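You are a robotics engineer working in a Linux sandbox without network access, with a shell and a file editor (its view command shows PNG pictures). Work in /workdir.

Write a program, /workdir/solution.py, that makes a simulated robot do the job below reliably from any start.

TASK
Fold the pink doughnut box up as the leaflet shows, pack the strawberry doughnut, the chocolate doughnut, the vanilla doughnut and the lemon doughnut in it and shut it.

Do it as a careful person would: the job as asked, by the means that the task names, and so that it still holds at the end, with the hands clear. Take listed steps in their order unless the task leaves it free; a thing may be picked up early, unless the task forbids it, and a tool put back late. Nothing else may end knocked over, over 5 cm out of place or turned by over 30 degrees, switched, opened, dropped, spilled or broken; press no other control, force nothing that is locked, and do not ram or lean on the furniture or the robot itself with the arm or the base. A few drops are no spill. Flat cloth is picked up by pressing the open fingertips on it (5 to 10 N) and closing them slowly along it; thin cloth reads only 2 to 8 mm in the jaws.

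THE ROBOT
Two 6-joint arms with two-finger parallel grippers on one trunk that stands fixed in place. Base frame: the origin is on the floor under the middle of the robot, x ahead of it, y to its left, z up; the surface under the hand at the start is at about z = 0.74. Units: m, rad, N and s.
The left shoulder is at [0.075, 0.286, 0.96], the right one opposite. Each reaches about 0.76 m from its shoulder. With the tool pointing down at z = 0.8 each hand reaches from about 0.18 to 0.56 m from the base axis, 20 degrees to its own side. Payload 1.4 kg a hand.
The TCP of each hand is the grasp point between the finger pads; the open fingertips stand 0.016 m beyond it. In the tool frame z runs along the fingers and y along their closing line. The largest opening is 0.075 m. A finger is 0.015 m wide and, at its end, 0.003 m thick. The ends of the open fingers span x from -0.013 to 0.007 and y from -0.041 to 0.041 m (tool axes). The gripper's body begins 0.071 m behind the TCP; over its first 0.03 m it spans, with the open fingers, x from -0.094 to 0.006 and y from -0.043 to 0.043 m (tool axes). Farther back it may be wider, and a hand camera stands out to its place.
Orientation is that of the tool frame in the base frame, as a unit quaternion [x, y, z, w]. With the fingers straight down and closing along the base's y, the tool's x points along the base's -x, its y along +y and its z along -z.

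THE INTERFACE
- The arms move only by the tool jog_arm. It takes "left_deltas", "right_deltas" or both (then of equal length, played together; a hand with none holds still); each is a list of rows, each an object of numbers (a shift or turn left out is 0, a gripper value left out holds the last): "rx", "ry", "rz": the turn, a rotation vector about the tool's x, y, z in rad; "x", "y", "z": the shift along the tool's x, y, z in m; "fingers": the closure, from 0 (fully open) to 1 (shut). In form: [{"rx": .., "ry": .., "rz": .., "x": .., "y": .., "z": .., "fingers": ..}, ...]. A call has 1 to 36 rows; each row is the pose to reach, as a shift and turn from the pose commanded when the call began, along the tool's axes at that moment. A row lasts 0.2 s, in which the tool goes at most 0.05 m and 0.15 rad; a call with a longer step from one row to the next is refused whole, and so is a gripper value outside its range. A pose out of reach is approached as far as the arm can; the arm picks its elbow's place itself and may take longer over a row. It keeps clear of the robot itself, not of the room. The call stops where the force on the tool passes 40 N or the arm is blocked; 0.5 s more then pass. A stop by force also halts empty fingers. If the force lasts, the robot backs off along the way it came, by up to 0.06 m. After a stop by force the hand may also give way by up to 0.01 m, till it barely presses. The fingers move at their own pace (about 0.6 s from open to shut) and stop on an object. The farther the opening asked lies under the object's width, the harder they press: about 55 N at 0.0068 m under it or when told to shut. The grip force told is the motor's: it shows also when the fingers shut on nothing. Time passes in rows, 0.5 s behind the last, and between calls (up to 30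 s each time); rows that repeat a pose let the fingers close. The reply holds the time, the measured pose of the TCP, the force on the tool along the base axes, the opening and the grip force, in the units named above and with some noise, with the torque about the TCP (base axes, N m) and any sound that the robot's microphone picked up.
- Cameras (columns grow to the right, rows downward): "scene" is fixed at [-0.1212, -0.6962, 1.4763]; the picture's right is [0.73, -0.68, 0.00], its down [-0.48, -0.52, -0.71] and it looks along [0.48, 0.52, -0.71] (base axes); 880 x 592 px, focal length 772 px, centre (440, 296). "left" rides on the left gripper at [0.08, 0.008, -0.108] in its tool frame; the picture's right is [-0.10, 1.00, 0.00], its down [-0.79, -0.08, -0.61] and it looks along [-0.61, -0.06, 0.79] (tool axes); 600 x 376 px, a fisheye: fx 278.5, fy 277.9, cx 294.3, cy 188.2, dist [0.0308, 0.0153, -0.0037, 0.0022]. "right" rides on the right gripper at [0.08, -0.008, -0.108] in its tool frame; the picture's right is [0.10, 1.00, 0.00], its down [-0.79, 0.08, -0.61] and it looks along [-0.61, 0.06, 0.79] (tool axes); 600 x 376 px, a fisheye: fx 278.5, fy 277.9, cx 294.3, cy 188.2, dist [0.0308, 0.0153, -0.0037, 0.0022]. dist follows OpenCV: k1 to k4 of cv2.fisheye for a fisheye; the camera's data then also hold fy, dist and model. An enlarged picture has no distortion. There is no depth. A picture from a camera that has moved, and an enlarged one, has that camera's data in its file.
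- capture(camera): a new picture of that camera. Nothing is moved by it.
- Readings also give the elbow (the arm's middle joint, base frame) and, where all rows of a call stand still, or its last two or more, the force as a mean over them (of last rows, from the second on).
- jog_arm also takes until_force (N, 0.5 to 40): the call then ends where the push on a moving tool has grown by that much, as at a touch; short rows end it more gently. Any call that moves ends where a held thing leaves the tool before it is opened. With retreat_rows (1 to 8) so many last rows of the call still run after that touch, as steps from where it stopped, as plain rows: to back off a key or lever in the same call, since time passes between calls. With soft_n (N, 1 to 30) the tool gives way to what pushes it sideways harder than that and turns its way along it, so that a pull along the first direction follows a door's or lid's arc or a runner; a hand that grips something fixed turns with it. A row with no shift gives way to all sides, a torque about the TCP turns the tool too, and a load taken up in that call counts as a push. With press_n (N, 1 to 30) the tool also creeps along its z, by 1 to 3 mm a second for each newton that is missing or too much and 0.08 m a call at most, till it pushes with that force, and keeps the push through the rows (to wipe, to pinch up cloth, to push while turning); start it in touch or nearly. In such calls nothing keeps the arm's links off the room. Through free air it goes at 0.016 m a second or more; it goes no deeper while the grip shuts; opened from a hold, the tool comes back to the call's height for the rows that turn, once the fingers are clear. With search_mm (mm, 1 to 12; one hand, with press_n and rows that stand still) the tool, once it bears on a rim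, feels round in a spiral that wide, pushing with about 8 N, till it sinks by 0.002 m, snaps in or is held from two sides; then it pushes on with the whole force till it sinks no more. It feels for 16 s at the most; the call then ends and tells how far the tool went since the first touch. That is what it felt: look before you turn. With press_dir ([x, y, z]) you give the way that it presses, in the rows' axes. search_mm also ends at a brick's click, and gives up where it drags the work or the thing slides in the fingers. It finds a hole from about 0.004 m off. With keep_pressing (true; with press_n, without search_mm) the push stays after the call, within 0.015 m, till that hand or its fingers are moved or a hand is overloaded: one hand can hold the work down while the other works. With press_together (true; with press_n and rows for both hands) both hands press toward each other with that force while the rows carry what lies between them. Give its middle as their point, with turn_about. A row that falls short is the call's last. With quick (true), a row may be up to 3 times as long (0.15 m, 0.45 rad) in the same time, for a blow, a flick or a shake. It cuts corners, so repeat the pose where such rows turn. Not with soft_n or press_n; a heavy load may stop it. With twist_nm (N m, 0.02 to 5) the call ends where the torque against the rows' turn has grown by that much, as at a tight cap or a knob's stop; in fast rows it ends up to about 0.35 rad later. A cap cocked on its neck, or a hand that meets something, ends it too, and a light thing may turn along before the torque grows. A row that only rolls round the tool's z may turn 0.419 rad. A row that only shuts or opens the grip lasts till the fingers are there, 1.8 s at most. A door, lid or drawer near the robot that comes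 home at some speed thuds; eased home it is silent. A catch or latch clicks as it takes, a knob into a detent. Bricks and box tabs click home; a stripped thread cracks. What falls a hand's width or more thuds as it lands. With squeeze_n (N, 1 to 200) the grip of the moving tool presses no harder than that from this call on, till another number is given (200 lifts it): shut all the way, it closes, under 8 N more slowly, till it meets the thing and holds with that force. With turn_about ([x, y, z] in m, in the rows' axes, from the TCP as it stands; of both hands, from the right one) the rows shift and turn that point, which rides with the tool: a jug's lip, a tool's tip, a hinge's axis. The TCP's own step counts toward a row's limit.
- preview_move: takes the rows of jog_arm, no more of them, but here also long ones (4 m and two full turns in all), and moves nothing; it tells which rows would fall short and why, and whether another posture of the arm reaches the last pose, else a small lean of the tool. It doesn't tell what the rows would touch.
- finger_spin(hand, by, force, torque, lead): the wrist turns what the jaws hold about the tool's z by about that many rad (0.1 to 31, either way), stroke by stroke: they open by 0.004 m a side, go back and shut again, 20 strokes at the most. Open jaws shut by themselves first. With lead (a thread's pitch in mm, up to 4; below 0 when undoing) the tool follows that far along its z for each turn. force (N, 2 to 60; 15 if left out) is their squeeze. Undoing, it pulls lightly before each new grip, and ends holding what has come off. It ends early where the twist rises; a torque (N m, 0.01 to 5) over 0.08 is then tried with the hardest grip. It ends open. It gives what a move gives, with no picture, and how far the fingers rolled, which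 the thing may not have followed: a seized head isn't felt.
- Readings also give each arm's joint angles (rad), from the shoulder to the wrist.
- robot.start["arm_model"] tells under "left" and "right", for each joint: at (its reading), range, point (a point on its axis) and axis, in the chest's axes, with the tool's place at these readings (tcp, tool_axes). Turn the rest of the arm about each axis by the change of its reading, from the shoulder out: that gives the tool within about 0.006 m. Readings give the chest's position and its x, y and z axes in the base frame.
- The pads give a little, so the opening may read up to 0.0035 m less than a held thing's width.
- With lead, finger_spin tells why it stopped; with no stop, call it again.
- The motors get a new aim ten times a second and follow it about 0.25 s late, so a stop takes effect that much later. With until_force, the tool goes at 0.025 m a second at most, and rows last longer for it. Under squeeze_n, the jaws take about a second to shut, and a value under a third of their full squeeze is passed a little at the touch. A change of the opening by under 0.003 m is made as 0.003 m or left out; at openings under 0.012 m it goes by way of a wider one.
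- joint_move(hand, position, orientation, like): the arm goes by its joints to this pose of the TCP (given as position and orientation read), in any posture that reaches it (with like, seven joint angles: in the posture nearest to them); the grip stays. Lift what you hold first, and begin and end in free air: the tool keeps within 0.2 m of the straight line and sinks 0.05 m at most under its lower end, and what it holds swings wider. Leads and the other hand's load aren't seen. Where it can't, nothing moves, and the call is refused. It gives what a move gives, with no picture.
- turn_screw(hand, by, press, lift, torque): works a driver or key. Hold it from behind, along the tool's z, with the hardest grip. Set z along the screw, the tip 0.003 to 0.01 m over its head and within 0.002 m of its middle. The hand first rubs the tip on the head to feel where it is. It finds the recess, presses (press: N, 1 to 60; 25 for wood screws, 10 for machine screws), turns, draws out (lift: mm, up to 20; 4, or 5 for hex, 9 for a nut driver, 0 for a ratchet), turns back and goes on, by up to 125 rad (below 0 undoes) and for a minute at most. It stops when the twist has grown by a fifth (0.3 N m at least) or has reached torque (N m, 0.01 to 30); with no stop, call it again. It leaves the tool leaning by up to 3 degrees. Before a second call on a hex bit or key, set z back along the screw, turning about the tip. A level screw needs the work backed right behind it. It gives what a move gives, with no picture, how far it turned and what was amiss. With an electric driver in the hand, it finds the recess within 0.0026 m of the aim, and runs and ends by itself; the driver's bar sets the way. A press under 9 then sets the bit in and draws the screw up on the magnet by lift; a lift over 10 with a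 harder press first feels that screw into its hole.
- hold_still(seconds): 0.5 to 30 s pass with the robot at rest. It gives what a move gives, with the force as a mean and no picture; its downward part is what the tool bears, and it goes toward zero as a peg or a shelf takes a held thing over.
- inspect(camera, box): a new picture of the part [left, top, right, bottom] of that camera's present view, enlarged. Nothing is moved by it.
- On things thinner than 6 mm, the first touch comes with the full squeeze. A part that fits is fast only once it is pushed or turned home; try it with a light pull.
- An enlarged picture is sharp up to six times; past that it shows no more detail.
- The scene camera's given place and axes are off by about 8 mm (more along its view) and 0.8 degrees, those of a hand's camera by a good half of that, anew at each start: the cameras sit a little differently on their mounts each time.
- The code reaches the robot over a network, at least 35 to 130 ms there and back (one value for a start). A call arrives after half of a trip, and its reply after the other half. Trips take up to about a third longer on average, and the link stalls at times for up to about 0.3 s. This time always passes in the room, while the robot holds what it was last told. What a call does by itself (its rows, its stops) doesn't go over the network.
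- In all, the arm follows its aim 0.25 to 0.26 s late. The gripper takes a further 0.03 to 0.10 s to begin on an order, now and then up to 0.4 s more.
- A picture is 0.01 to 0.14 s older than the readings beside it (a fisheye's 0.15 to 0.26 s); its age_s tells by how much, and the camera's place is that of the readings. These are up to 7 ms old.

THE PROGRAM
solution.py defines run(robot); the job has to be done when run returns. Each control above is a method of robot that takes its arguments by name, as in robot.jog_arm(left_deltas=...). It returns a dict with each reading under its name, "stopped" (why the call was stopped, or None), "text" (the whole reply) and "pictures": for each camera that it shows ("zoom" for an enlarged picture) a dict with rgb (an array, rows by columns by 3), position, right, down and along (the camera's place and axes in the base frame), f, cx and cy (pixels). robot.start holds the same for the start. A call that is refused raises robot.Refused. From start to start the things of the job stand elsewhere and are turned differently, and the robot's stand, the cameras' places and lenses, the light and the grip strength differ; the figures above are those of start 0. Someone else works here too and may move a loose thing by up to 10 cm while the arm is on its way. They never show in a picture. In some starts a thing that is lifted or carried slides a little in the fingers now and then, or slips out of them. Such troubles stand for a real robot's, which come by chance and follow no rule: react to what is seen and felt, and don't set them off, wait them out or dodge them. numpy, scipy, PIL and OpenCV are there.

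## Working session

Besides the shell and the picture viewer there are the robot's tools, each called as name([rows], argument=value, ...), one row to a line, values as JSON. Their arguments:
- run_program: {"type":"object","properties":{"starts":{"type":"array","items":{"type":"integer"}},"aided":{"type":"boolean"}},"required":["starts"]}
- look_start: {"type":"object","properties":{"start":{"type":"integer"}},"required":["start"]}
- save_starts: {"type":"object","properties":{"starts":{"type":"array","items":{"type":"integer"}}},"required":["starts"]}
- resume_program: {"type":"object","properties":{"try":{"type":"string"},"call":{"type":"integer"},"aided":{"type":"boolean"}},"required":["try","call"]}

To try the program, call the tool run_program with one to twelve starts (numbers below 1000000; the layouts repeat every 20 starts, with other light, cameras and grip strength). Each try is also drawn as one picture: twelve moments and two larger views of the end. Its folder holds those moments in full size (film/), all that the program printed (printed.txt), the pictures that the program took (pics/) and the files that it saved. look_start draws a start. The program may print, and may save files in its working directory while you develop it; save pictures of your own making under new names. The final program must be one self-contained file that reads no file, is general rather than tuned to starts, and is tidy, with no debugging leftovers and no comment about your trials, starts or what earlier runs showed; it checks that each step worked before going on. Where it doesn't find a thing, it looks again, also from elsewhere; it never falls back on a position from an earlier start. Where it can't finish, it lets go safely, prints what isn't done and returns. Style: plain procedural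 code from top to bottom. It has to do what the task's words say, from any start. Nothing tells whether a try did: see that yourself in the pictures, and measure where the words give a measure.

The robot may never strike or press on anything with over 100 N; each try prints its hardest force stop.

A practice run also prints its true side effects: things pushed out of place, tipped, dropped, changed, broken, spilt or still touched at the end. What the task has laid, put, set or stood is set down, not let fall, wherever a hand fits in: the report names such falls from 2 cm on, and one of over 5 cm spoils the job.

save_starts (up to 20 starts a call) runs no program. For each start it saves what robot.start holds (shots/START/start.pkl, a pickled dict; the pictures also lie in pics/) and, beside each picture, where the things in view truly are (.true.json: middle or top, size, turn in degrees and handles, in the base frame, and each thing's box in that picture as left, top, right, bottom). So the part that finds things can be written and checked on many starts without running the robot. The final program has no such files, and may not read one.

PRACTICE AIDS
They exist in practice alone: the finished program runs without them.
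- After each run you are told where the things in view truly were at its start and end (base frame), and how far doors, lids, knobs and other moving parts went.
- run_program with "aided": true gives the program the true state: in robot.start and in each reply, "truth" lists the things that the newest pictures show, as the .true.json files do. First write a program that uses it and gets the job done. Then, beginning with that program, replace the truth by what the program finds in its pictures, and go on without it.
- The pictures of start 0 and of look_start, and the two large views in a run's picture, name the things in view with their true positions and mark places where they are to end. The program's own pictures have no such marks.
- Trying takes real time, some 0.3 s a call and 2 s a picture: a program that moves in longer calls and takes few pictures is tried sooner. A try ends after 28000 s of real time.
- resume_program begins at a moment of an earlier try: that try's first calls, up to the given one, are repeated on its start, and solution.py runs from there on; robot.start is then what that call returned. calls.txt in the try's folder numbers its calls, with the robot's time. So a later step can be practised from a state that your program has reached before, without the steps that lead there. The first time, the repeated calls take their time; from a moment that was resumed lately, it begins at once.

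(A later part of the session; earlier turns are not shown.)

```bash
cd /workdir && cat src/d_see.py src/e_move.py
```

```text
# ---------------------------------------------------------------- seeing the box

def project(picture, points):
    """Pixels of points that are given in the camera's frame."""
    x, y, z = points[..., 0], points[..., 1], points[..., 2]
    if picture.get("model") == "fisheye":
        r = np.hypot(x, y) + 1e-12
        t = np.arctan2(r, z)
        scale = t * np.polyval(np.r_[picture["dist"][::-1], 1.0], np.minimum(t, 1.5) ** 2) / r
    else:
        scale = 1 / np.maximum(z, 1e-3)
    return np.stack([picture["cx"] - 0.5 + picture["f"] * scale * x,
                     picture["cy"] - 0.5 + picture.get("fy", picture["f"]) * scale * y], axis=-1)


def sample(image, pixels):
    """The image's values at these pixels, and zero outside."""
    pixels = np.clip(pixels, -100, 3000).astype(np.float32)
    flat = pixels.reshape(len(pixels), -1, 2)
    return cv2.remap(image, flat[..., 0], flat[..., 1], cv2.INTER_LINEAR).reshape(pixels.shape[:-1])


def sides_of(outline):
    """The outward normals of a convex outline's sides, and how far out they lie."""
    edges = np.roll(outline, -1, axis=0) - outline
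    normals = np.c_[edges[:, 1], -edges[:, 0]] / np.linalg.norm(edges, axis=1)[:, None]
    return normals, np.sum(outline * normals, axis=1)


def inside_outline(outline, points):
    normals, offsets = sides_of(outline)
    return np.all(points[..., :2] @ normals.T < offsets, axis=-1)


def is_cut(point, normal):
    """Whether the blank ends at this point of a piece's outline."""
    return not any(inside_outline(outline, point + 0.0002 * normal) for _, outline in PIECES)


def make_rim():
    """Points along both borders of the card's cut edges: panel, flat place, direction."""
    rim = []
    for name, outline in PIECES + [("floor", slot[::-1]) for slot in SLOTS]:
        for a, b, normal in zip(outline, np.roll(outline, -1, axis=0), sides_of(outline)[0]):
            count = int(np.linalg.norm(b - a) / 0.004)
            for p in [a + (b - a) * (k + 0.5) / count for k in range(count)]:
                if is_cut(p, normal) or any(inside_outline(slot, p + 0.001 * normal) for slot in SLOTS):
                    rim += [np.r_[list(PANELS).index(name), p, z, unit(b - a), 0] for z in (0, CARD)]
    rim = np.array(rim)
    return rim[:, 0].astype(int), rim[:, 1:4], rim[:, 4:7]


def make_slab(outline):
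    """The planes that bound a piece of card: normals, offsets, and which of them are cut edges."""
    normals, offsets = sides_of(outline)
    middles = (outline + np.roll(outline, -1, axis=0)) / 2
    return (np.r_[np.c_[normals, 0 * offsets], [UP, -UP]], np.r_[offsets, CARD, 0],
            np.array([is_cut(p, normal) for p, normal in zip(middles, normals)] + [False] * 2))


RIM_PANEL, RIM_POINT, RIM_WAY = make_rim()
SLABS = [(name, *make_slab(outline)) for name, outline in PIECES]
CARRIES = np.eye(len(PANELS), dtype=bool)
for _child, _panel in enumerate(PANELS.values()):
    if _panel["parent"]:
        CARRIES[:, _child] |= CARRIES[:, list(PANELS).index(_panel["parent"])]


def cast_rays(frames, eye, points):
    """From the eye through the points: the share of the way to the first card met, and whether it shows pink."""
    share, pink = np.full(len(points), np.inf), np.zeros(len(points), bool)
    for name, normals, offsets, cut in SLABS:
        start, way = apply(inverse(frames[name]), eye), (points - eye) @ frames[name][:3, :3]
        slope = way @ normals.T + 1e-12
        t = (offsets - normals @ start) / slope
        enter = np.where(slope < 0, t, 0.0)
        near = enter.max(axis=1)
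        meets = (near > 0) & (near < np.minimum(share, np.where(slope > 0, t, np.inf).min(axis=1)))
        shows = ~cut[enter.argmax(axis=1)]
        if name == "floor":
            for slot in SLOTS:
                shows &= ~inside_outline(slot, start + near[:, None] * way)
        share[meets], pink[meets] = near[meets], shows[meets]
    return share, pink


def visible_rim(angles, eye):
    """The rim points at which, seen from the eye, pink ends: their indices, and the way across to the other side."""
    frames = panel_frames(angles)
    F = np.array(list(frames.values()))[RIM_PANEL]
    point = np.einsum("nij,nj->ni", F[:, :3, :3], RIM_POINT) + F[:, :3, 3]
    distance = np.linalg.norm(eye - point, axis=1)
    across = np.cross(np.einsum("nij,nj->ni", F[:, :3, :3], RIM_WAY), (eye - point) / distance[:, None])
    size = np.linalg.norm(across, axis=1)
    chosen = np.flatnonzero((cast_rays(frames, eye, point)[0] > 1 - 0.0005 / distance) & (size > 0.25))
    point, across = point[chosen], across[chosen] / size[chosen, None]
    a, b, c, d = (cast_rays(frames, eye, point + offset * across)[1] for offset in (-0.002, -0.0005, 0.0005, 0.002))
    edge = (a == b) & (b != c) & (c == d)
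    return chosen[edge], (across * np.where(a, 1, -1)[:, None])[edge]


def pinkness(picture):
    """How pink each pixel is, and where the dark robot hides the view."""
    rgb = picture["rgb"].astype(np.float32)
    pink = cv2.GaussianBlur((rgb[..., 0] + rgb[..., 2]) / 2 - rgb[..., 1], (0, 0), 0.6)
    bright = cv2.GaussianBlur(rgb.max(axis=2), (0, 0), 1.0)
    card = np.median(bright[pink >= np.percentile(pink, 97)])
    dark = cv2.morphologyEx(np.uint8(bright < 0.42 * card), cv2.MORPH_OPEN, np.ones((7, 7)))
    seen = cv2.erode(1 - dark, np.ones((9, 9)), borderValue=0)
    return pink / np.percentile(pink, 97), seen.astype(np.float32)


def camera_model(S, camera, picture):
    """A function that gives the camera's true frame for an estimate."""
    if camera == "scene":
        return lambda x: camera_frame(picture) @ twist(x[SCENE_AT:SCENE_AT + 6])
    q = S["q"][camera]
    load, lead = load_and_lead(S, camera)

    def true_frame(x):
        errors = x[ARM_AT[camera]:ARM_AT[camera] + 30]
        return forward(camera, q + joint_errors(errors, load, lead)) @ S["mount"][camera] @ twist(errors[6:12])
    return true_frame


def fit_box(S, camera, picture, reach=12):
    """Update the estimate by the card's edges in a picture; counts each panel's rim points: found, and in view."""
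    pink, seen = pinkness(picture)
    true_frame = camera_model(S, camera, picture)
    size = len(S["x"])
    shake = np.r_[[0.0005] * 3, [0.002] * 3] * (0.1 if camera == "scene" else 1.0)
    prior = np.linalg.inv(np.block([[S["P"], np.zeros((size, 6))], [np.zeros((6, size)), np.diag(shake ** 2)]]))
    guess = np.r_[S["x"], np.zeros(6)]
    x = guess.copy()
    own = range(SCENE_AT, SCENE_AT + 6) if camera == "scene" else range(ARM_AT[camera], ARM_AT[camera] + 30)
    placing = np.r_[own, BOX_AT:BOX_AT + 3, size:size + 6]

    def view(x):
        return inverse(true_frame(x) @ twist(x[size:])) @ on_table(*x[BOX_AT:BOX_AT + 3])

    for radius in [r for r in (40, 28, 18, 12, 8, 5, 3, 3) if r <= reach]:
        V = view(x)
        angles = dict(zip(CREASES, x[CREASE_AT:size]))
        rim, across = visible_rim(angles, inverse(V)[:3, 3])
        panel, frames = RIM_PANEL[rim], V @ np.array(list(panel_frames(angles).values()))
        R = frames[panel, :3, :3]
        points = np.einsum("nij,nj->ni", R, RIM_POINT[rim]) + frames[panel, :3, 3]
        pixels = project(picture, points)
        slope = np.stack([project(picture, points + 1e-5 * e) - pixels for e in np.eye(3)], axis=-1) / 1e-5
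        along = np.einsum("nij,njk,nk->ni", slope, R, RIM_WAY[rim])
        out = np.c_[along[:, 1], -along[:, 0]] / np.linalg.norm(along, axis=1)[:, None]
        out *= np.sign(np.einsum("ni,nij,nj->n", out, slope, across @ V[:3, :3].T))[:, None]
        steps = np.arange(-radius - 2, radius + 2.1, 0.5)
        line = pixels[:, None] + steps[None, :, None] * out[:, None]
        values, clear = sample(pink, line), sample(seen, line)
        fall = (values[:, :-4] - values[:, 4:]) * (clear[:, 2:-2] > 0.9)
        fall = (fall[:, :-2] + fall[:, 1:-1] + fall[:, 2:]) / 3
        steps = steps[3:-3]
        best = np.clip(np.argmax(fall * np.exp(-0.5 * (steps / radius) ** 2), axis=1), 1, len(steps) - 2)
        a, b, c = (fall[np.arange(len(best)), best + k] for k in (-1, 0, 1))
        miss = steps[best] + np.clip(0.25 * (a - c) / np.minimum(a - 2 * b + c, -1e-6), -0.5, 0.5)
        shown = (clear[:, clear.shape[1] // 2] > 0.9) & (np.hypot(points[:, 0], points[:, 1]) < 2.2 * points[:, 2])
        found = shown & (b > 0.2)
        pull = np.einsum("ni,nij->nj", out, slope)
        J = np.zeros((len(points), size + 6))
        shifts = np.array([untwist(view(x + 1e-6 * np.eye(size + 6)[k]) @ inverse(V)) / 1e-6 for k in placing])
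        J[:, placing] = np.c_[pull, np.cross(points, pull)] @ shifts.T
        for k, name in enumerate(CREASES):
            F = frames[k + 1]
            moves = np.cross(F[:3, :3] @ PANELS[name]["axis"], points - apply(F, PANELS[name]["point"]))
            J[:, CREASE_AT + k] = np.sum(pull * moves, axis=1) * CARRIES[k + 1, panel]
        step = np.zeros(size + 6)
        for scale in (radius, radius / 2, radius / 4, radius / 6, radius / 6):
            weight = found / (1 + ((miss - J @ step) / max(scale, 0.7)) ** 2) ** 2
            noise = max(0.7, scale) ** 2
            H = prior + J.T @ (J * weight[:, None]) / noise
            step = np.linalg.solve(H, J.T @ (weight * miss) / noise - prior @ (x - guess))
        x += step
    S["x"], S["P"] = x[:size], np.linalg.inv(H)[:size, :size]
    S["dbg"] = (pixels, weight, shown, panel)  #dev
    return np.array([np.bincount(panel[chosen], minlength=len(PANELS)) for chosen in (weight > 0.3, shown)])


def share_found(counts, name=None, least=30):
    """The share of the rim points in view that were found: of the whole box, or of one panel."""
    found, shown = counts.sum(axis=1) if name is None else counts[:, list(PANELS).index(name)]
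    return found / max(shown, least)


def search_box(S, camera, picture, span, turns):
    """The place and turn, around the expected ones, at which the card's outline fits a picture best."""
    pink, seen = pinkness(picture)
    pink = cv2.GaussianBlur(np.clip(pink, 0, 1), (0, 0), 1.5)
    back = inverse(camera_model(S, camera, picture)(S["x"]))
    rim, across = visible_rim(crease_angles(S), inverse(back @ box_frame(S))[:3, 3])
    F = np.array(list(panel_frames(crease_angles(S)).values()))[RIM_PANEL[rim]]
    points = np.einsum("nij,nj->ni", F[:, :3, :3], RIM_POINT[rim]) + F[:, :3, 3]
    pairs = np.array([points - 0.008 * across, points + 0.008 * across])[:, ::len(rim) // 120 + 1]
    steps = np.arange(-span, span + 0.001, 0.008)
    shifts = np.stack(np.meshgrid(steps, steps, [0.0]), axis=-1).reshape(-1, 3)
    x, y, yaw = S["x"][BOX_AT:BOX_AT + 3]
    best = (-np.inf,)
    for angle in yaw + np.arange(-turns, turns + 0.01, 0.05):
        pixels = project(picture, apply(back, apply(on_table(x, y, angle), pairs) + shifts[:, None, None]))
        values, clear = sample(pink, pixels), sample(seen, pixels).min(axis=1)
        scores = np.sum(clear * (values[:, 0] - values[:, 1] - 0.25), axis=1)
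        best = max(best, (scores.max(), *(shifts[scores.argmax(), :2] + (x, y)), angle))
    return best[1:]


def take(S, camera):
    return S["robot"].capture(camera=camera)["pictures"][camera]


def best_fit(S, camera, picture, guesses):
    """Fit the picture from each guess, an estimate with its covariance, and keep the fit with the most support."""
    fits = []
    for x, P in guesses:
        S["x"], S["P"] = x.copy(), P.copy()
        counts = fit_box(S, camera, picture, 28)
        fits.append((counts[0].sum() - 0.4 * counts[1].sum(), counts, S["x"], S["P"]))
    counts, S["x"], S["P"] = max(fits, key=lambda fit: fit[0])[1:]
    return counts


def other_angles(S, x, P, name):
    """Guesses that differ in the angle of one crease."""
    for degrees in range(0, 150, 10 if name in ("back", "lid") else 20):
        S["x"], S["P"] = x.copy(), P.copy()
        expect_crease(S, name, degrees, 12)
        yield S["x"], S["P"]


def look(S, camera, *panels, span=0.12, turns=0.5, picture=None):
    """Update the estimate by a picture, searching where it doesn't fit; tells if the box and these panels showed."""
    picture = picture or take(S, camera)
    x, P = S["x"].copy(), S["P"].copy()
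    for attempt in ("near", "wide", "search"):
        if attempt == "wide":
            box_may_have_moved(S, 0.008)
        if attempt == "search":
            for k, (value, doubt) in enumerate(zip(search_box(S, camera, picture, span, turns), (0.01, 0.01, 0.05))):
                expect(S, BOX_AT + k, value, doubt)
        guess = S["x"].copy(), S["P"].copy()
        counts = fit_box(S, camera, picture, 12 if attempt == "near" else 28)
        for name in panels:
            if share_found(counts, name, 8) < 0.7:
                counts = best_fit(S, camera, picture, [guess] + list(other_angles(S, *guess, name)))
                guess[0][CREASE_AT:] = S["x"][CREASE_AT:]
                attempt += ' ' + name  #dev
        S["share"] = '%s %.2f' % (attempt, share_found(counts)) + ''.join(' %d/%d' % tuple(counts[:, list(PANELS).index(n)]) for n in panels)  #dev
        if share_found(counts) > 0.55:
            return all(share_found(counts, name, 8) > 0.5 for name in panels)
        S["x"], S["P"] = x.copy(), P.copy()
    return False


def fit_fingertips(S, hand):
    """Update the camera's mount by where the open or shut fingertips show."""
    picture = S["robot"].inspect(camera=hand, box=[200, 90, 400, 230])["pictures"]["zoom"]
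    bright = picture["rgb"].max(axis=2)
    dark = cv2.morphologyEx(np.uint8(bright < 0.55 * np.median(bright[:280])), cv2.MORPH_OPEN, np.ones((5, 5)))
    labels = cv2.connectedComponents(dark)[1]
    half = S["width"][hand] / 2 + 0.002
    at = ARM_AT[hand] + 6
    for y in ((-half, half) if half > 0.005 else (0.0,)):
        def pixel(mount):
            return project(picture, apply(inverse(S["mount"][hand] @ twist(mount)), (0.005, y, TIP)))
        mount = S["x"][at:at + 6]
        guess = pixel(mount)
        rows, columns = np.nonzero(np.isin(labels, np.setdiff1d(labels[-1], [0])))
        near = (np.abs(columns - guess[0]) < 60) & (np.abs(rows - guess[1]) < 70)
        if near.sum() < 200:
            return False
        top = rows[near].min()
        miss = np.array([columns[near & (rows < top + 6)].mean(), top]) - guess
        J = np.zeros((2, len(S["x"])))
        J[:, at:at + 6] = np.column_stack([(pixel(mount + 1e-6 * e) - guess) / 1e-6 for e in np.eye(6)])
        spread = J @ S["P"] @ J.T + 1.5 ** 2 * np.eye(2)
        if miss @ np.linalg.solve(spread, miss) > 25:
            return False
        gain = S["P"] @ J.T @ np.linalg.inv(spread)
        S["x"], S["P"] = S["x"] + gain @ miss, S["P"] - gain @ spread @ gain.T
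    return True


# ---------------------------------------------------------------- moving

OPEN, PINCH = 0.075, 0.001


def tool_pose(point, fingers, front, spot=(0.0, 0.0, TIP)):
    """The tool frame with this spot of it at the point, its z along `fingers` and its x toward `front`."""
    z = unit(fingers)
    y = unit(np.cross(z, front))
    R = np.column_stack([np.cross(y, z), y, z])
    return frame(R, np.asarray(point) - R @ spot)


def friction(load):
    """How far the aim has to lead each joint to move it."""
    return np.array([4, 5, 5, 12, 13, 10]) / 1000 + np.array([0, 1.8, 2.6, 2, 0, 0]) * np.abs(load) / 1000


def aims_for(S, hand, poses, pushes=None):
    """The joint aims that lead the soft arm along these true frames, with these pushes."""
    bias, scale = S["drag"][hand]
    way, before, aims = S["way"][hand], true_joints(S, hand), []
    for k, T in enumerate(poses):
        q = joints_for(hand, T)
        way = np.clip(way + (q - before) / 0.003, -1, 1)
        before = q
        S["push"][hand] = np.zeros(3) if pushes is None else pushes[k]
        torques = push_torques(hand, q, S["push"][hand])
        load = weight_torques(hand, q) - torques
        aims.append(q - joint_errors(arm_errors(S, hand), load, 0.01 * way) + bias
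                    + 0.9 * way * scale * friction(load) + torques / STIFFNESS)
    S["way"][hand] = way
    return aims


def play(S, aims, widths=None, **options):
    """Send joint aims and openings, row by row, with more rows where a step is too long."""
    widths = widths or {}
    count = max(len(rows) for rows in aims.values())
    steps, last = [], {hand: S["aim"][hand] for hand in aims}
    for k in range(count):
        goal = {hand: np.clip(rows[min(k, len(rows) - 1)], JOINT_LOW, JOINT_HIGH) for hand, rows in aims.items()}
        moves = [untwist(inverse(forward(hand, last[hand])) @ forward(hand, goal[hand])) for hand in aims]
        parts = int(max(max(np.linalg.norm(v[:3]) / 0.042, np.linalg.norm(v[3:]) / 0.135) for v in moves)) + 1
        steps += [(k, {hand: last[hand] + (goal[hand] - last[hand]) * (i + 1) / parts for hand in aims})
                  for i in range(parts)]
        last = goal
    for first in range(0, len(steps), 36):
        chunk, deltas = steps[first:first + 36], {}
        for hand in aims:
            back = inverse(forward(hand, S["aim"][hand]))
            rows = deltas[hand + "_deltas"] = []
            for k, goal in chunk:
                rows.append(dict(zip(("x", "y", "z", "rx", "ry", "rz"),
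                                     untwist(back @ forward(hand, goal[hand])).tolist())))
                if hand in widths:
                    width = np.ravel(widths[hand])
                    S["aimed width"][hand] = width[min(k, len(width) - 1)]
                    rows[-1]["fingers"] = float(np.clip(1 - S["aimed width"][hand] / OPEN, 0, 1))
            S["aim"][hand] = chunk[-1][1][hand]
        reply = S["robot"].jog_arm(**deltas, **options)
        note_readings(S, reply)
        S["clicks"] += str(reply.get("heard")).count("click")
        if reply["stopped"] or "out of reach" in reply["text"]:
            print("stopped:", reply["stopped"])  #dev
            for hand in HANDS if reply["stopped"] else aims:
                S["aim"][hand], S["way"][hand], S["push"][hand] = S["q"][hand].copy(), np.zeros(6), np.zeros(3)
                S["astray"].add(hand)
            return False
    return True


def wait(S, seconds):
    note_readings(S, S["robot"].hold_still(seconds=seconds))


def between(A, B, count):
    """Frames from A, left out, to B; the fingertip goes straight."""
    spin = untwist(inverse(A) @ B)[3:]
    a, b = tip_of(A), tip_of(B)
    poses = []
    for share in np.arange(1, count + 1) / count:
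        R = A[:3, :3] @ cv2.Rodrigues(spin * share)[0]
        poses.append(frame(R, a + share * (b - a) - TIP * R[:, 2]))
    return poses


def follow(S, hand, poses, width=None, pushes=None, rest=1, **options):
    aims = aims_for(S, hand, poses, pushes)
    return play(S, {hand: aims + aims[-1:] * rest}, None if width is None else {hand: width}, **options)


def lead(S, hand, poses, widths, most=16):
    """Go from frame to frame against unknown forces: after each, the push grows by what the soft arm gave way."""
    push = S["push"][hand][:3]
    for T, width in zip(poses, np.broadcast_to(widths, len(poses))):
        if not follow(S, hand, [T], width, [push], rest=0):
            return False
        J = np.array([push_torques(hand, S["q"][hand], e) for e in np.eye(3)])
        give = J / STIFFNESS @ J.T + 0.0007 * np.eye(3)
        push = push + 0.6 * np.linalg.solve(give, tip_of(T) - tip_of(true_tool(S, hand)))
        push = push * min(1.0, most / np.linalg.norm(push))
    return True


def glide(S, hand, T, width=None, speed=0.08, rest=2):
    """Go straight to a true frame."""
    now = true_tool(S, hand)
    v = untwist(inverse(now) @ T)
    count = int(max(np.linalg.norm(v[:3]) / (0.2 * speed), np.linalg.norm(v[3:]) / 0.1)) + 1
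    return follow(S, hand, between(now, T, count), width, rest=rest)


def arc(hand, A, B):
    """Frames from A, left out, to B, on the way that the joints take evenly."""
    a, b = joints_for(hand, A), joints_for(hand, B)
    v = untwist(inverse(A) @ B)
    count = int(max(np.linalg.norm(v[:3]) / 0.035, np.linalg.norm(v[3:]) / 0.12, np.abs(b - a).max() / 0.12)) + 1
    return [forward(hand, a + (b - a) * (k + 1) / count) for k in range(count)]


def raised(T, height):
    """The frame lifted till its fingertips are this high over the table."""
    return shifted(T, max(0.0, TABLE + height - tip_of(T)[2]) * UP)


def travel(S, hand, T, width=None, height=0.09):
    """Go up to this height, across, and down to a true frame; tells whether the hand got there."""
    for _ in range(2):
        if hand in S["astray"]:
            withdraw(S, hand)
        now = true_tool(S, hand)
        up, over = raised(now, height), raised(T, height)
        rise, fall = (int(np.linalg.norm(B[:3, 3] - A[:3, 3]) / 0.025 + 0.9) for A, B in ((now, up), (over, T)))
        across = [raised(F, height) for F in arc(hand, up, over)]
        poses = between(now, up, rise) + across + between(over, T, fall + 1)
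        widths = width if width is None or not rise else [S["aimed width"][hand]] * rise + [width]
        if follow(S, hand, poses, widths, rest=2) and np.linalg.norm(tip_of(true_tool(S, hand)) - tip_of(T)) < 0.012:
            learn_friction(S, hand)
            return True
        print('travel missed by', 1000 * (tip_of(true_tool(S, hand)) - tip_of(T)), S['reply']['text'][:200])  #dev
        S["astray"].add(hand)
    return False


def learn_friction(S, hand):
    """Fit the friction to how far the joints lag behind their aims after a free move."""
    q, way = S["q"][hand], S["way"][hand]
    bias, scale = S["drag"][hand]
    size = friction(weight_torques(hand, q))
    miss = (S["aim"][hand] - q - bias - way * scale * size) * (np.abs(way) > 0.99)
    S["drag"][hand] = np.array([bias + 0.15 * miss, np.clip(scale + 0.15 * miss * way / size, 0.4, 2.0)])


def settle(S, hand, T, within=0.0012, tries=3):
    """Correct the aim, in free air, till the fingertip is where this frame has it."""
    for _ in range(tries):
        if np.linalg.norm(tip_of(true_tool(S, hand)) - tip_of(T)) < within:
            return True
        q, lead = S["q"][hand], S["aim"][hand] - S["q"][hand]
        miss = joints_for(hand, T) - true_joints(S, hand)
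        bias, scale = S["drag"][hand]
        way = np.sign(miss)
        needed = bias + 0.9 * way * scale * friction(weight_torques(hand, q))
        aim = q + miss + way * np.maximum(way * lead, way * needed)
        moves = np.abs(miss) > 0.0015
        S["way"][hand] = np.where(moves, way, S["way"][hand])
        play(S, {hand: [np.where(moves, aim, S["aim"][hand])] * 2})
    return False


def find_aim(S, hand):
    """After a stop, in free air: make the arm's aim a known one again."""
    reply = S["reply"]
    try:
        note_readings(S, S["robot"].joint_move(hand=hand, position=list(reply[hand + "_position"]),
                                               orientation=list(reply[hand + "_orientation"]),
                                               like=list(reply[hand + "_joint angles"])))
        S["aim"][hand] = backward(hand, tool_read(reply, hand))[0]
    except S["robot"].Refused:
        step = np.array([0.02, -0.06, -0.05, 0.04, 0.04, 0.04])
        for _ in range(2):
            home, lags = S["aim"][hand].copy(), []
            for aim in (home + step, home):
                play(S, {hand: [aim] * 3})
                lags.append(S["q"][hand] - aim)
            S["aim"][hand] = home + np.mean(lags, axis=0) + S["drag"][hand][0]
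    S["way"][hand] = np.zeros(6)
    S["astray"].discard(hand)


def withdraw(S, hand, width=None, distance=0.06):
    """Ease off, draw the fingers back along themselves, and find the aim again if a stop lost it."""
    T = true_tool(S, hand)
    back = unit(UP - T[:3, 2])
    poses = [T] + [shifted(T, share * distance * back) for share in (0.05, 0.2, 0.5, 1.0)]
    follow(S, hand, poses, width, pushes=[0.4 * S["push"][hand]] + [np.zeros(3)] * 4)
    if hand in S["astray"]:
        find_aim(S, hand)
```

```bash
cd /workdir && cat src/f_fold.py src/g_ears.py src/h_front.py
```

```text
# ---------------------------------------------------------------- folding a panel that lies on the table
# A crease keeps only a part of the angle at which it is held for some seconds, so each fold goes well past its mark.

CREASE_TIME, CREASE_TORQUE = 5.0, 0.22


def kept(degrees):
    """The angle to which a crease springs back from this one."""
    return max(0.0, 0.68 * (degrees - 17))


def panel_length(name):
    """How far the middle of a panel's free edge lies from its crease."""
    return {"side": 0.0474, "inner": 0.0449, "flap": 0.0392}[name.split()[-1]]


def straddle_pose(H, side, inner, width, tilt, height=CARD / 2):
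    """Jaws across the crease of frame H, the inner pad's tip so far out from it, the hand's top tilted inward."""
    R = folded(tilt)[:3, :3]
    return H @ tool_pose((inner, 0, height) + R[:, 0] * width / 2, -R[:, 2], (0, side, 0))


def straddle_push(H, down, inward, arm=0.0, lift=0.0):
    """A push down at `arm` inward of the fingertips' middle, one inward, and a torque that folds."""
    return np.r_[-down * UP - inward * H[:3, 0], -(arm * down + lift) * H[:3, 1]]


def about_crease(H, T, degrees):
    return H @ folded(degrees) @ inverse(H) @ T


def best_side(H):
    """Which way along the crease the hand's camera has to stand for the arm to be most at ease."""
    return max((1, -1), key=lambda side: min(backward("right", straddle_pose(H, side, 0, 0.05, tilt))[1]
                                             for tilt in (0, 20, 35)))


def widest_turn(H, T, most, push):
    """How far, up to `most`, the right hand can turn about the crease while it pushes."""
    for degrees in np.arange(most, 20, -2):
        q, room = backward("right", about_crease(H, T, degrees))
        if room > 0.05 and room_at(q + push_torques("right", q, push) / STIFFNESS) > 0.04:
            return degrees
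    return 20.0


def hover_at(S, name):
    """Bring the right hand over a crease and look at it from there."""
    for _ in range(3):
        H = crease_frame(S, name)
        travel(S, "right", straddle_pose(H, best_side(H), -0.02, 0.07, 0, 0.065), 0.07, height=0.065)
        box_may_have_moved(S, 0.003)
        seen = look(S, "right")
        compare(S, 'hover')  #dev
        if not seen:
            look(S, "scene")
        elif np.linalg.norm(crease_frame(S, name)[:3, 3] - H[:3, 3]) < 0.015:
            return True
    return False


def land(S, T, width):
    """Set the right hand's fingertips down lightly."""
    return (glide(S, "right", shifted(T, 0.012 * UP), width)
            and follow(S, "right", between(true_tool(S, "right"), T, 2) + [T], pushes=[0 * UP, 0 * UP, -5 * UP]))


def bite(S, name, most):
    """Press one fingertip into the crease, close the other on the panel's edge, and turn both about the crease."""
    H, angle = crease_frame(S, name), degrees_of(S, name)
    side, flat = best_side(H), angle < 6
    edge = apply(folded(angle), (panel_length(name), 0, -CARD / 2))[0]
    inner, tilt, share = (0.001, -3.6, 0.7) if flat else (-0.001, -2.0, 1.0)
    width = edge - inner
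    if not (land(S, straddle_pose(H, side, inner - 0.008, width + 0.012, 0.85 * tilt), width + 0.012)
            and follow(S, "right", [straddle_pose(H, side, inner - 0.002, width, tilt)] * 3,
                       (width + 0.006, width), pushes=[-5 * UP] * 3, rest=0)):
        return withdraw(S, "right")
    middle = tip_of(inverse(H) @ true_tool(S, "right"))[0]
    H = H @ frame(p=(middle + S["width"]["right"] / 2 - edge - 0.001, 0, 0))
    T = straddle_pose(H, side, inner, width, tilt)
    pressing = [straddle_push(H, down, inward, share * width / 2) for down, inward in ((12, 0), (28, 0), (28, 6))]
    if follow(S, "right", [T] * 6, [width] * 4 + [width - 0.004], pushes=pressing + pressing[-1:] * 3, rest=0):
        trace(S, 'shut', name)  #dev
        turns = np.linspace(0, widest_turn(H, T, most, -20 * UP), 7)[1:]
        pushes = [straddle_push(H, 28 - d / 5, 6 - d / 8, width / 2 * np.cos(np.radians(d)), CREASE_TORQUE) for d in turns]
        if follow(S, "right", [about_crease(H, T, d) for d in turns], pushes=pushes, rest=0):
            trace(S, 'turned %.0f' % turns[-1], name)  #dev
            wait(S, CREASE_TIME - 1)
            trace(S, 'held', name)  #dev
        expect_crease(S, name, kept(angle + turns[-1]), 10)
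    withdraw(S, "right", width + np.array([-0.004, -0.004, 0.003, 0.009, 0.015]))


def raise_edge(S, name, degrees, most=44):
    """Bite till the panel stays at least so far up."""
    for _ in range(7):
        if not hover_at(S, name):
            return False
        if degrees_of(S, name) >= degrees:
            return True
        bite(S, name, most)
    return False


def clamp(S, name, depth=0.012):
    """Close the jaws on the faces of a panel that stands part way up, which brings it upright."""
    H, angle = crease_frame(S, name), degrees_of(S, name)
    side, tilt = best_side(H), -np.clip(50 - angle, 3, 18)
    edge = apply(folded(angle), (panel_length(name), 0, -CARD / 2))
    rise = max(0.0, edge[0] * np.sin(np.radians(-tilt)) - 0.001)
    inner = rise / np.tan(np.radians(angle)) - 0.002
    gap = edge[0] - inner + 0.014
    if not land(S, straddle_pose(H, side, inner - 0.006, gap, -3, CARD / 2 + 0.5 * rise), gap):
        return False
    widths = np.r_[gap - 0.008, np.linspace(gap - 0.014, PINCH, 7)]
    shares = np.minimum(widths / 0.025, 1)
    poses = [straddle_pose(H, side, share * (inner + CARD / 2) - CARD / 2, max(width, CARD), share * tilt,
                           share * (rise + CARD / 2) + (1 - share) * depth) for width, share in zip(widths, shares)]
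    done = follow(S, "right", poses, widths, pushes=[-9 * share * UP for share in shares], rest=2)
    trace(S, 'clamped', name)  #dev
    return done and 0.0012 < S["width"]["right"] < 0.005


def note_held_box(S, name):
    """The upright panel lies between the jaws: move the estimate of the box there."""
    H = crease_frame(S, name)
    T = inverse(H) @ true_tool(S, "right")
    tip = tip_of(T)
    S["x"][BOX_AT:BOX_AT + 2] += (tip[0] - tip[2] * T[0, 2] / T[2, 2]) * H[:2, 0]
    box_may_have_moved(S, 0.003)


def drag_box(S, goal):
    """Slide the box, held by a side, to this place and turn."""
    T = true_tool(S, "right")
    end = on_table(*goal) @ inverse(box_frame(S)) @ T
    count = int(max(np.linalg.norm(end[:3, 3] - T[:3, 3]) / 0.012, abs(goal[2] - S["x"][BOX_AT + 2]) / 0.04)) + 2
    follow(S, "right", between(T, end, count), pushes=[-2 * UP] * count, rest=2)
    B = true_tool(S, "right") @ inverse(T) @ box_frame(S)
    S["x"][BOX_AT:BOX_AT + 3] = B[0, 3], B[1, 3], np.arctan2(B[1, 0], B[0, 0])
    box_may_have_moved(S, 0.004)


def overfold_side(S, name):
    """Turn the held side far inward, let its crease set, and let go of it upright."""
    H = crease_frame(S, name)
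    side = np.sign(true_tool(S, "right")[:3, 0] @ H[:3, 1])
    T = straddle_pose(H, side, -CARD / 2, CARD, 0, 0.013)
    push = straddle_push(H, 3, 0, lift=CREASE_TORQUE)
    turns = np.linspace(0, widest_turn(H, T, 54, push), 9)
    if follow(S, "right", [about_crease(H, T, d) for d in turns], pushes=[push] * 9):
        trace(S, 'over %.0f' % turns[-1], name)  #dev
        wait(S, CREASE_TIME + 2)
        follow(S, "right", [about_crease(H, T, d) for d in np.r_[turns[-2::-1], -4]])
    expect_crease(S, name, kept(90 + turns[-1]), 6)
    follow(S, "right", [true_tool(S, "right")] * 2, (0.01, 0.02), rest=0)
    withdraw(S, "right")


def fold_side(S, name, goal=None):
    """Fold a side up; with a goal, use it as the handle by which the box is brought there."""
    for _ in range(4):
        if not raise_edge(S, name, 33):
            return False
        if degrees_of(S, name) > 76:
            return True
        if clamp(S, name):
            note_held_box(S, name)
            if goal is not None:
                drag_box(S, goal)
            overfold_side(S, name)
        else:
            expect_crease(S, name, degrees_of(S, name) + 5, 10)
            withdraw(S, "right", 0.05)
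    return False


# ---------------------------------------------------------------- holding the box down, and folding the ears

def leaning(degrees, toward):
    """The fingers' direction when the hand's top leans so far toward this level direction."""
    return -np.cos(np.radians(degrees)) * UP - np.sin(np.radians(degrees)) * unit(np.r_[toward[:2], 0.0])


def hold_down(S, hand, T, width, force):
    """Press the fingertips on the card, and leave them so."""
    return (travel(S, hand, shifted(T, 0.02 * UP), width)
            and follow(S, hand, between(true_tool(S, hand), T, 3) + [T] * 2,
                       pushes=[-share * force * UP for share in (0, 0, 0.3, 0.7, 1)]))


def end_grip(S, name, side, degrees):
    """Jaws on an ear's faces from above; the hand's camera stands beyond its end (side 1) or its crease (-1)."""
    F = crease_frame(S, name, degrees)
    down = -np.sign(F[2, 1])
    return F @ tool_pose((0.037 + 0.01 * side, -0.003 * down, 0), (0, down, 0), (side, 0, 0))


def roll_ear(S, name):
    """Take an ear from above, turn it far inward, let its crease set, and let go of it square to its side."""
    turns = np.linspace(degrees_of(S, name), 154, 21)
    side = max((1, -1), key=lambda side: min(backward("right", end_grip(S, name, side, d))[1] for d in turns))
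    travel(S, "right", shifted(end_grip(S, name, side, turns[0]), 0.04 * UP), 0.024, height=0.075)
    if not look(S, "right"):
        return False
    compare(S, name)  #dev
    T = end_grip(S, name, side, degrees_of(S, name))
    if (glide(S, "right", T @ frame(p=(0, 0, -0.025)), rest=0) and glide(S, "right", T, rest=1)
            and follow(S, "right", [T] * 2, PINCH) and S["width"]["right"] > 0.0012):
        trace(S, 'gripped', name)  #dev
        if follow(S, "right", [end_grip(S, name, side, d) for d in turns]):
            trace(S, 'rolled', name)  #dev
            wait(S, CREASE_TIME)
            follow(S, "right", [end_grip(S, name, side, d) for d in np.linspace(turns[-1], 90, 9)], rest=0)
        expect_crease(S, name, 88, 8)
    follow(S, "right", [true_tool(S, "right")] * 2, 0.016, rest=0)
    withdraw(S, "right", distance=0.045)
    return True


def fold_ears(S):
    """Fold the four ears in, while the left hand holds the blank by its front end."""
    for side, x in (("far", -0.07), ("near", 0.04)):
        T = box_frame(S) @ tool_pose((x, 0.178, CARD), leaning(42, (0, 1)), (-1, 0, 0))
        hold_down(S, "left", T, 0.0, 12)
        for name in (side + " back ear", side + " front ear"):
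            roll_ear(S, name)
        if side == "far":
            travel(S, "right", shifted(end_grip(S, "near back ear", -1, 0), 0.04 * UP), 0.024, height=0.075)
        withdraw(S, "left")


# ---------------------------------------------------------------- the front wall

# The left hand's way over the front wall: its inner fingertip's y and z and its opening in mm, and its lean in degrees.
SWEEP = np.array([(206, 4, 0, 40), (186, 4, 0, 40), (184, 17, 0, 40), (179, 35, 0, 40), (168, 52, 0, 40),
                  (153, 65, 0, 40), (137, 74, 10, 40), (120, 80, 22, 40), (101, 84, 35, 40), (84, 83, 47, 40),
                  (73, 76, 55, 40), (66, 66, 56, 40), (62, 55, 53, 32)], float)
# And on down, astride the wall, with the downward push in N.
DESCENT = np.array([(63, 43, 46, 22, 6), (65, 31, 39, 12, 9), (68, 21, 34, 4, 12), (71, 12, 30, 0, 14),
                    (76, 5, 24, 0, 15), (82, 4, 17, 0, 12), (87, 4, 11.5, 0, 8)], float)


def front_pose(S, y, z, width, lean):
    """The left hand across the front wall (in mm): it leans outward or, to spare its reach, toward the near side."""
    aside = np.interp(S["x"][BOX_AT + 1], (-0.3, -0.26), (45, 35)) * (1 - lean / 40)
    T = tool_pose((-0.02, y / 1000, z / 1000), leaning(lean, (0, 1)), (-1, 0, 0), (0, 0, 0))
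    corner = np.array([0.005, -np.sign(T[1, 1]) * width / 2000, TIP])
    return box_frame(S) @ T @ frame(turn((0, -1, 0), np.radians(aside))) @ frame(p=-corner)


def halved(stations):
    """The stations after the first, with one more between each two."""
    steps = np.arange(0.5, len(stations) - 0.9, 0.5)
    return np.column_stack([np.interp(steps, range(len(stations)), column) for column in stations.T])


def sweep_front(S):
    """Lift the front wall by its lip, curl its inner wall over the ears, and end astride both."""
    if not travel(S, "left", front_pose(S, 206, 35, 0, 40), 0.0):
        return False
    box_may_have_moved(S, 0.002)
    look(S, "left")
    compare(S, 'front')  #dev
    stations = halved(SWEEP)
    if not (glide(S, "left", front_pose(S, *SWEEP[0]))
            and lead(S, "left", [front_pose(S, *station) for station in stations], stations[:, 2] / 1000)):
        return False
    ftrace(S, 'roof')  #dev
    for *station, down in DESCENT:
        follow(S, "left", [front_pose(S, *station)] * 2, station[2] / 1000, [-down * UP] * 2)
        ftrace(S, station)  #dev
    for name, degrees, doubt in (("front", 90.5, 1), ("top", 52, 8), ("inner", 122, 3),
                                 ("near side", 87.5, 1), ("far side", 87.5, 1)):
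        expect_crease(S, name, degrees, doubt)
    return tip_of(true_tool(S, "left"))[2] < TABLE + 0.015


def press_tabs(S):
    """Press on the front wall's top with the right hand till both tabs have clicked."""
    def pose(y, z):
        return box_frame(S) @ tool_pose((0.06, y, z), (-0.18, 0.25, -1), (-0.34, -0.94, 0), (-0.003, 0, TIP))

    S["clicks"] = 0
    travel(S, "right", pose(0.03, 0.075), 0.0, height=0.07)
    for _ in range(3):
        glide(S, "right", pose(0.092, 0.075))
        box_may_have_moved(S, 0.002)
        look(S, "right")
        compare(S, 'press')  #dev
        glide(S, "right", pose(0.093, 0.063))
        settle(S, "right", pose(0.093, 0.061))
        for force in (4, 12, 20, 27):
            if not follow(S, "right", [pose(0.093, 0.052)] * 3, pushes=[-force * UP] * 3):
                break
            print(force, tip(S, 'right'), S['reply']['right_wrist_force'], end=' '); angles(S)  #dev
        if S["clicks"] < 2 and "right" not in S["astray"]:
            play(S, {"left": [S["aim"]["left"]] * 6}, {"left": [0.006] * 3 + [0.0125]})
            angles(S, 'squeezed')  #dev
        withdraw(S, "right", distance=0.025)
        if S["clicks"] >= 2:
            break
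    travel(S, "right", pose(-0.05, 0.1), height=0.07)
    return S["clicks"] >= 2


def hold_floor(S):
    T = box_frame(S) @ tool_pose((0, -0.05, CARD), leaning(25, (0, -1)), (0, -1, 0))
    return hold_down(S, "right", T, 0.07, 22)
```

```bash
cd /workdir && cat dev/dbg.py dev/exp25.py dev/geo.py dev/off.py
```

```text
# ---- dev helpers
import pickle
np.set_printoptions(precision=1, suppress=True, linewidth=200)
def keep(S, name='S'):
    pickle.dump({k: v for k, v in S.items() if k not in ('robot', 'reply', 'dbg')}, open(name + '.pkl', 'wb'))
def truth(S, r=None):
    r = r or S['robot'].capture(camera='scene')
    d = {}
    for t in r.get('truth', []):
        n = t['name'].replace('pink doughnut box', '').strip() or 'box'
        n = n.replace('right', 'near').replace('left', 'far').replace(' wall', '').replace('wall ', '').replace('lid ', '')
        d[n] = t
    return d
def tell(S, label='', r=None):
    d = truth(S, r)
    b = d.get('box')
    print('%.0f' % S['reply']['time'], label, {k: v['now'] for k, v in d.items() if abs(v.get('now', 0)) > 0.5},
          (b['centre'], round((b['yaw'] + 360) % 360 - 180, 1), b['tilt']) if b else '')
    return d
def snap(S, point=(0, 0, 0.03), half=0.13):
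    c = S.setdefault('scene0', {k: v for k, v in S['robot'].start['pictures']['scene'].items() if k != 'rgb'}) if 'scene0' not in S else S['scene0']
    P = apply(inverse(camera_frame(c)), apply(box_frame(S), point)); u, v = project(c, P); h = c['f'] * half / P[2]
    return S['robot'].inspect(camera='scene', box=[int(max(0, u - 1.486 * h)), int(max(0, v - h)), int(min(880, u + 1.486 * h)), int(min(592, v + h))])
def tip(S, hand, spot=(0, 0, TIP)):
    return 1000 * apply(inverse(box_frame(S)) @ true_tool(S, hand), spot)
def BP(S, point, fingers, front, spot=(0.0, 0.0, TIP)):
    return box_frame(S) @ tool_pose(np.array(point) / 1000, fingers, front, spot)
def lean(degrees, toward):
    """finger direction when the hand's top leans toward this horizontal direction"""
    a = np.radians(degrees)
    return -np.cos(a) * UP - np.sin(a) * unit(np.r_[toward, 0.0])
def init_truth(S):
    t = truth(S, S['robot'].start)['box']
    for k, (v, s) in enumerate(zip((*t['centre'][:2], np.radians((t['yaw'] + 360) % 360 - 180)), (0.01, 0.01, 0.03))):
        expect(S, BOX_AT + k, v, s)
PARK = {'left': np.array([-0.3, 0.1, 1.5, 1.4, 0, 0]), 'right': np.array([-0.3, 0.1, 1.5, 1.4, 0, 0])}
def calibrate(S):
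    for h in HANDS:
        print(h, share_found(fit_box(S, h, S['robot'].start['pictures'][h], 40)))
    print('scene', share_found(fit_box(S, 'scene', S['robot'].start['pictures']['scene'], 28)))
    for h, s in (('left', 1), ('right', -1)):
        o = 'left' if h == 'right' else 'right'
        swing_arms(S, {o: PARK[o]})
        for k, (p, f, x) in enumerate((((0, 60 * s, 130), lean(20, (0, s)), (-1, 0, 0)), ((-30, 60 * s, 90), lean(30, (-1, s)), (0, s, 0)), ((20, 40 * s, 80), lean(30, (.3, s)), (.7, s, 0)), ((-60, 40 * s, 70), lean(25, (-1, s * .5)), (-1, -.2 * s, 0)))):
            q, room = backward(h, BP(S, p, f, x))
            if room < 0.05:
                print('no reach', h, k); continue
            swing_arms(S, {h: q}, {h: 0.075 if k < 3 else 0.0}); learn_friction(S, h)
            before = tip(S, h)
            print(h, k, 'miss', before - p, '%.2f' % share_found(fit_box(S, h, take(S, h), 28)), tip(S, h) - before, fit_fingertips(S, h) if k in (1, 3) else '')
        print(arm_errors(S, h)[:12] * 1000, S['drag'][h] * [[1000], [1]])
    print(S['x'][BOX_AT:BOX_AT + 3] * 1000)
def load(robot, path):
    S = pickle.load(open('/workdir/runs/' + path, 'rb')); S['robot'] = robot; S['reply'] = robot.start
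    S.setdefault('push', {h: np.zeros(3) for h in HANDS}); S.setdefault('astray', set()); S.setdefault('clicks', 0); S.setdefault('aimed width', dict(S['width']))
    return S
def cal2(S):
    S['scene0'] = {k: v for k, v in S['robot'].start['pictures']['scene'].items() if k != 'rgb'}
    calibrate(S)
LOG = []
_note = note_readings
def note_readings(S, reply):
    _note(S, reply)
    if 'short' in reply.get('text', ''): print('TEXT', [l[:300] for l in reply['text'].split('\n') if 'short' in l])
    if len(S['aim']) == 2:
        LOG.append({'reply': {k: v for k, v in reply.items() if k not in ('pictures', 'text')}, **{k: {h: np.copy(S[k][h]) for h in HANDS} for k in ('aim', 'q', 'way', 'push')}, 'x': S['x'].copy()})
        pickle.dump(LOG, open('log.pkl', 'wb'))
def wrench(S, h):
    q = S['q'][h]; T, points, axes = arm_chain(h, q)
    J = np.c_[np.cross(axes, apply(T, (0, 0, TIP)) - points), axes]
    return np.linalg.solve(J, STIFFNESS * (S['aim'][h] - q))
def swing_arms(S, goals, widths=None):
    for h, q in goals.items(): travel(S, h, forward(h, q), widths and widths[h])
def trace(S, label, name=None, hand='right'):
    d = truth(S, S['reply']); b = d.get('box'); out = ['%.0f' % S['reply']['time'], label]
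    if name:
        w = S['width'][hand]; T = inverse(crease_frame(S, name)) @ true_tool(S, hand)
        out += ['w %.1f' % (w * 1000), S['reply'][hand + '_gripper_force'], 1000 * apply(T, (0, 0, TIP)), S['reply'][hand + '_wrist_force'], d[name]['now'] if name in d else '?']
    if b: out += [1000 * (np.array(b['centre'][:2]) - S['x'][BOX_AT:BOX_AT + 2]), '%.0f' % ((b['yaw'] + 360) % 360 - 180 - np.degrees(S['x'][BOX_AT + 2]))]
    print(*out)
def compare(S, label=''):
    d = truth(S, S['reply']); b = d.get('box')
    print('%.0f' % S['reply']['time'], label, S.get('share'), {k: '%.0f/%.0f' % (degrees_of(S, k), v['now']) for k, v in d.items() if k in CREASES and max(abs(v['now']), abs(degrees_of(S, k))) > 1.5},
          S['x'][BOX_AT:BOX_AT + 2] * 1000, '%.1f' % np.degrees(S['x'][BOX_AT + 2]), (b['centre'][:2], (b['yaw'] + 360) % 360 - 180) if b else '')
def _blob():
    B = [(0.082, 0, -0.113, 0.026), (0.05, 0, -0.12, 0.014), (0.02, 0, -0.12, 0.014)]
    B += [(x, y, -0.09, 0.02) for x in (-0.075, -0.044, -0.013) for y in (-0.04, -0.013, 0.013, 0.04)]
    B += [(-0.044, 0, z, 0.036) for z in (-0.12, -0.145, -0.17, -0.195)]
    return np.array(B)
BLOB = _blob()
def spheres(hand, q, w):
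    T, points, axes = arm_chain(hand, q)
    F = [(x, s * (w / 2 + r), z, r) for s in (1, -1) for z, r, xs in ((0.013, 0.002, (0.003, -0.011)), (0.0, 0.003, (0.002, -0.012, -0.024)), (-0.015, 0.005, (0, -0.018, -0.036)), (-0.035, 0.008, (-0.003, -0.027, -0.052)), (-0.055, 0.012, (-0.007, -0.037, -0.067))) for x in xs]
    B = np.r_[BLOB, F]
    arm = [np.r_[a + t * (b - a), r] for a, b, r in zip(points[1:4], points[2:5], (0.066, 0.056, 0.042)) for t in np.linspace(0, 1, 8)]
    return np.r_[np.c_[apply(T, B[:, :3]), B[:, 3]], arm]
def clearance(qs, ws):
    A, B = (spheres(h, qs[h], ws[h]) for h in HANDS)
    D = np.linalg.norm(A[:, None, :3] - B[None, :, :3], axis=2) - A[:, None, 3] - B[None, :, 3]
    return D.min(), np.unravel_index(D.argmin(), D.shape)
_play = play
def play(S, aims, widths=None, **options):
    n = max(len(r) for r in aims.values())
    c = min(clearance({h: (aims[h][min(k, len(aims[h]) - 1)] if h in aims else S['q'][h]) + arm_errors(S, h)[:6] for h in HANDS}, S['width']) for k in range(n))
    if c[0] < 0.02: print('CLEARANCE %.0f' % (1000 * c[0]), [int(i) for i in c[1]])
    return _play(S, aims, widths, **options)
def ftrace(S, label):
    d = truth(S); b = d.get('box'); T = inverse(box_frame(S)) @ true_tool(S, 'left'); w = S['width']['left']
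    tips = sorted([1000 * apply(T, (0.005, k * w / 2, TIP))[1:] for k in (1, -1)], key=lambda p: p[0])
    print(label, *tips, S['reply']['left_gripper_force'], S['push']['left'][:3], [d[k]['now'] if k in d else '?' for k in ('front', 'top', 'inner', 'near side', 'far side', 'near front ear', 'far front ear')], 1000 * (np.array(b['centre'][:2]) - S['x'][BOX_AT:BOX_AT + 2]), S['reply'].get('sound', ''))
def load_at(robot, run):
    """state of an earlier run at the moment from which this one resumes"""
    S = load(robot, run + '/S.pkl')
    L = pickle.load(open('/workdir/runs/' + run + '/log.pkl', 'rb'))
    e = min(L, key=lambda e: abs(e['reply']['time'] - robot.start['time']))
    print('resumed at', e['reply']['time'], robot.start['time'])
    for k in ('aim', 'q', 'way', 'push'): S[k] = {h: np.copy(e[k][h]) for h in HANDS}
    S['x'] = e['x'].copy(); S['width'] = {h: e['reply'][h + '_grip_width'] for h in HANDS}; S['astray'] = set()
    return S
def noise(S):
    return [l[:200] for l in S['reply']['text'].split('\n') if not l.startswith(('left', 'right', 'chest', 'time'))]
def set_truth(S, doubt=3):
    d = truth(S)
    for k, v in d.items():
        if k in CREASES: expect_crease(S, k, v['now'], doubt)
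    b = d['box']
    for k, (v, s) in enumerate(zip((*b['centre'][:2], np.radians((b['yaw'] + 360) % 360 - 180)), (0.003, 0.003, 0.02))):
        expect(S, BOX_AT + k, v, s)
def angles(S, label='', names=('front', 'top', 'inner', 'near side', 'far side')):
    said = noise(S); d = truth(S); b = d.get('box')
    print('%.0f' % S['reply']['time'], label, [d[k]['now'] if k in d else '?' for k in names], 1000 * (np.array(b['centre'][:2]) - S['x'][BOX_AT:BOX_AT + 2]) if b else '', b and b['tilt'], *said)
def run(robot):
    S = load(robot, '030_start2/S.pkl')
    print(sweep_front(S))
    print(press_tabs(S))
    angles(S, 'end')
    keep(S)
from solution import *
def mk(x, y, **deg):
    S = {'x': np.r_[ARM_GUESS, ARM_GUESS, np.zeros(6), x, y, 0, np.zeros(len(CREASES))]}
    for k in ('near side', 'far side', 'near front ear', 'far front ear', 'near back ear', 'far back ear', 'front', 'top', 'inner'): deg.setdefault(k.replace(' ', '_'), 89.5)
    for k, v in deg.items(): S['x'][CREASE_AT + CREASES.index(k.replace('_', ' '))] = np.radians(v)
    return S
def setdeg(S, k, v): S['x'][CREASE_AT + CREASES.index(k)] = np.radians(v)
def hand_points(w):
    P = []
    for z in np.arange(0.016, -0.072, -0.004):
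        t = np.interp(-z, [-0.016, -0.007, 0, 0.012, 0.028, 0.048, 0.071], [0.0017, 0.0032, 0.0044, 0.0069, 0.0135, 0.022, 0.028])
        lo = np.interp(-z, [-0.016, 0.071], [-0.010, -0.094])
        for x in np.linspace(lo, 0.005, 8):
            for s in (1, -1): P += [(x, s * w / 2, z), (x, s * (w / 2 + t * (0.4 + 0.6 * (x - lo) / (0.005 - lo))), z)]
    P += [(x, y, z) for x in np.linspace(-0.094, 0.006, 8) for y in np.linspace(-0.058, 0.058, 9) for z in (-0.071, -0.1)]
    P += [(0.082 + a, b, -0.113 + c) for a in (-0.02, 0.02) for b in (-0.02, 0.02) for c in (-0.02, 0.02)]
    return np.array(P)
def card_gap(S, T, w, names):
    """least distance from the hand to these panels (below 0: it passes through)"""
    P = apply(inverse(box_frame(S)) @ T, hand_points(w)); F = panel_frames(crease_angles(S)); out = {}
    for n in names:
        L = apply(inverse(F[n]), P); normals, offsets = sides_of(PANELS[n]['outline'])
        d2 = (L[:, :2] @ normals.T - offsets).max(axis=1); dz = L[:, 2] - CARD / 2
        ins = d2 < 0
        if ins.any() and dz[ins].min() < 0 < dz[ins].max(): out[n] = -min(-dz[ins].min(), dz[ins].max()) - CARD / 2
        else: out[n] = np.hypot(np.maximum(d2, 0), dz).min() - CARD / 2
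    return out
# offline helpers: replay looks
from solution import *
import json, glob, sys, copy, time
from PIL import Image
def pic(path):
    d = json.load(open(path[:-4] + '.json')); d = {k: (np.array(v) if isinstance(v, list) else v) for k, v in d.items()}
    d['rgb'] = np.array(Image.open(path).convert('RGB')); return d
def state_at(run, path):
    S = pickle.load(open('runs/%s/S.pkl' % run, 'rb')); L = pickle.load(open('runs/%s/log.pkl' % run, 'rb')); p = pic(path)
    h = 'left' if 'left' in path else 'right'
    if 'scene' in path: e = L[-1]
    else: e = min(L, key=lambda e: np.linalg.norm((tool_read(e['reply'], h) @ S['mount'][h])[:3, 3] - p['position']))
    for k in ('aim', 'q', 'way', 'push', 'x'): S[k] = copy.deepcopy(e[k])
    S['reply'] = e['reply']
    return S, p
def draw(S, p, out, k=2):
    im = cv2.resize(p['rgb'], None, fx=k, fy=k)[..., ::-1].copy(); px, w, shown, panel = S['dbg']
    for q, a, s in zip(px, w, shown):
        if s: cv2.circle(im, (int((q[0] + .5) * k), int((q[1] + .5) * k)), 2, (0, 200, 0) if a > .3 else (0, 0, 255), -1)
    cv2.imwrite(out, im)
```

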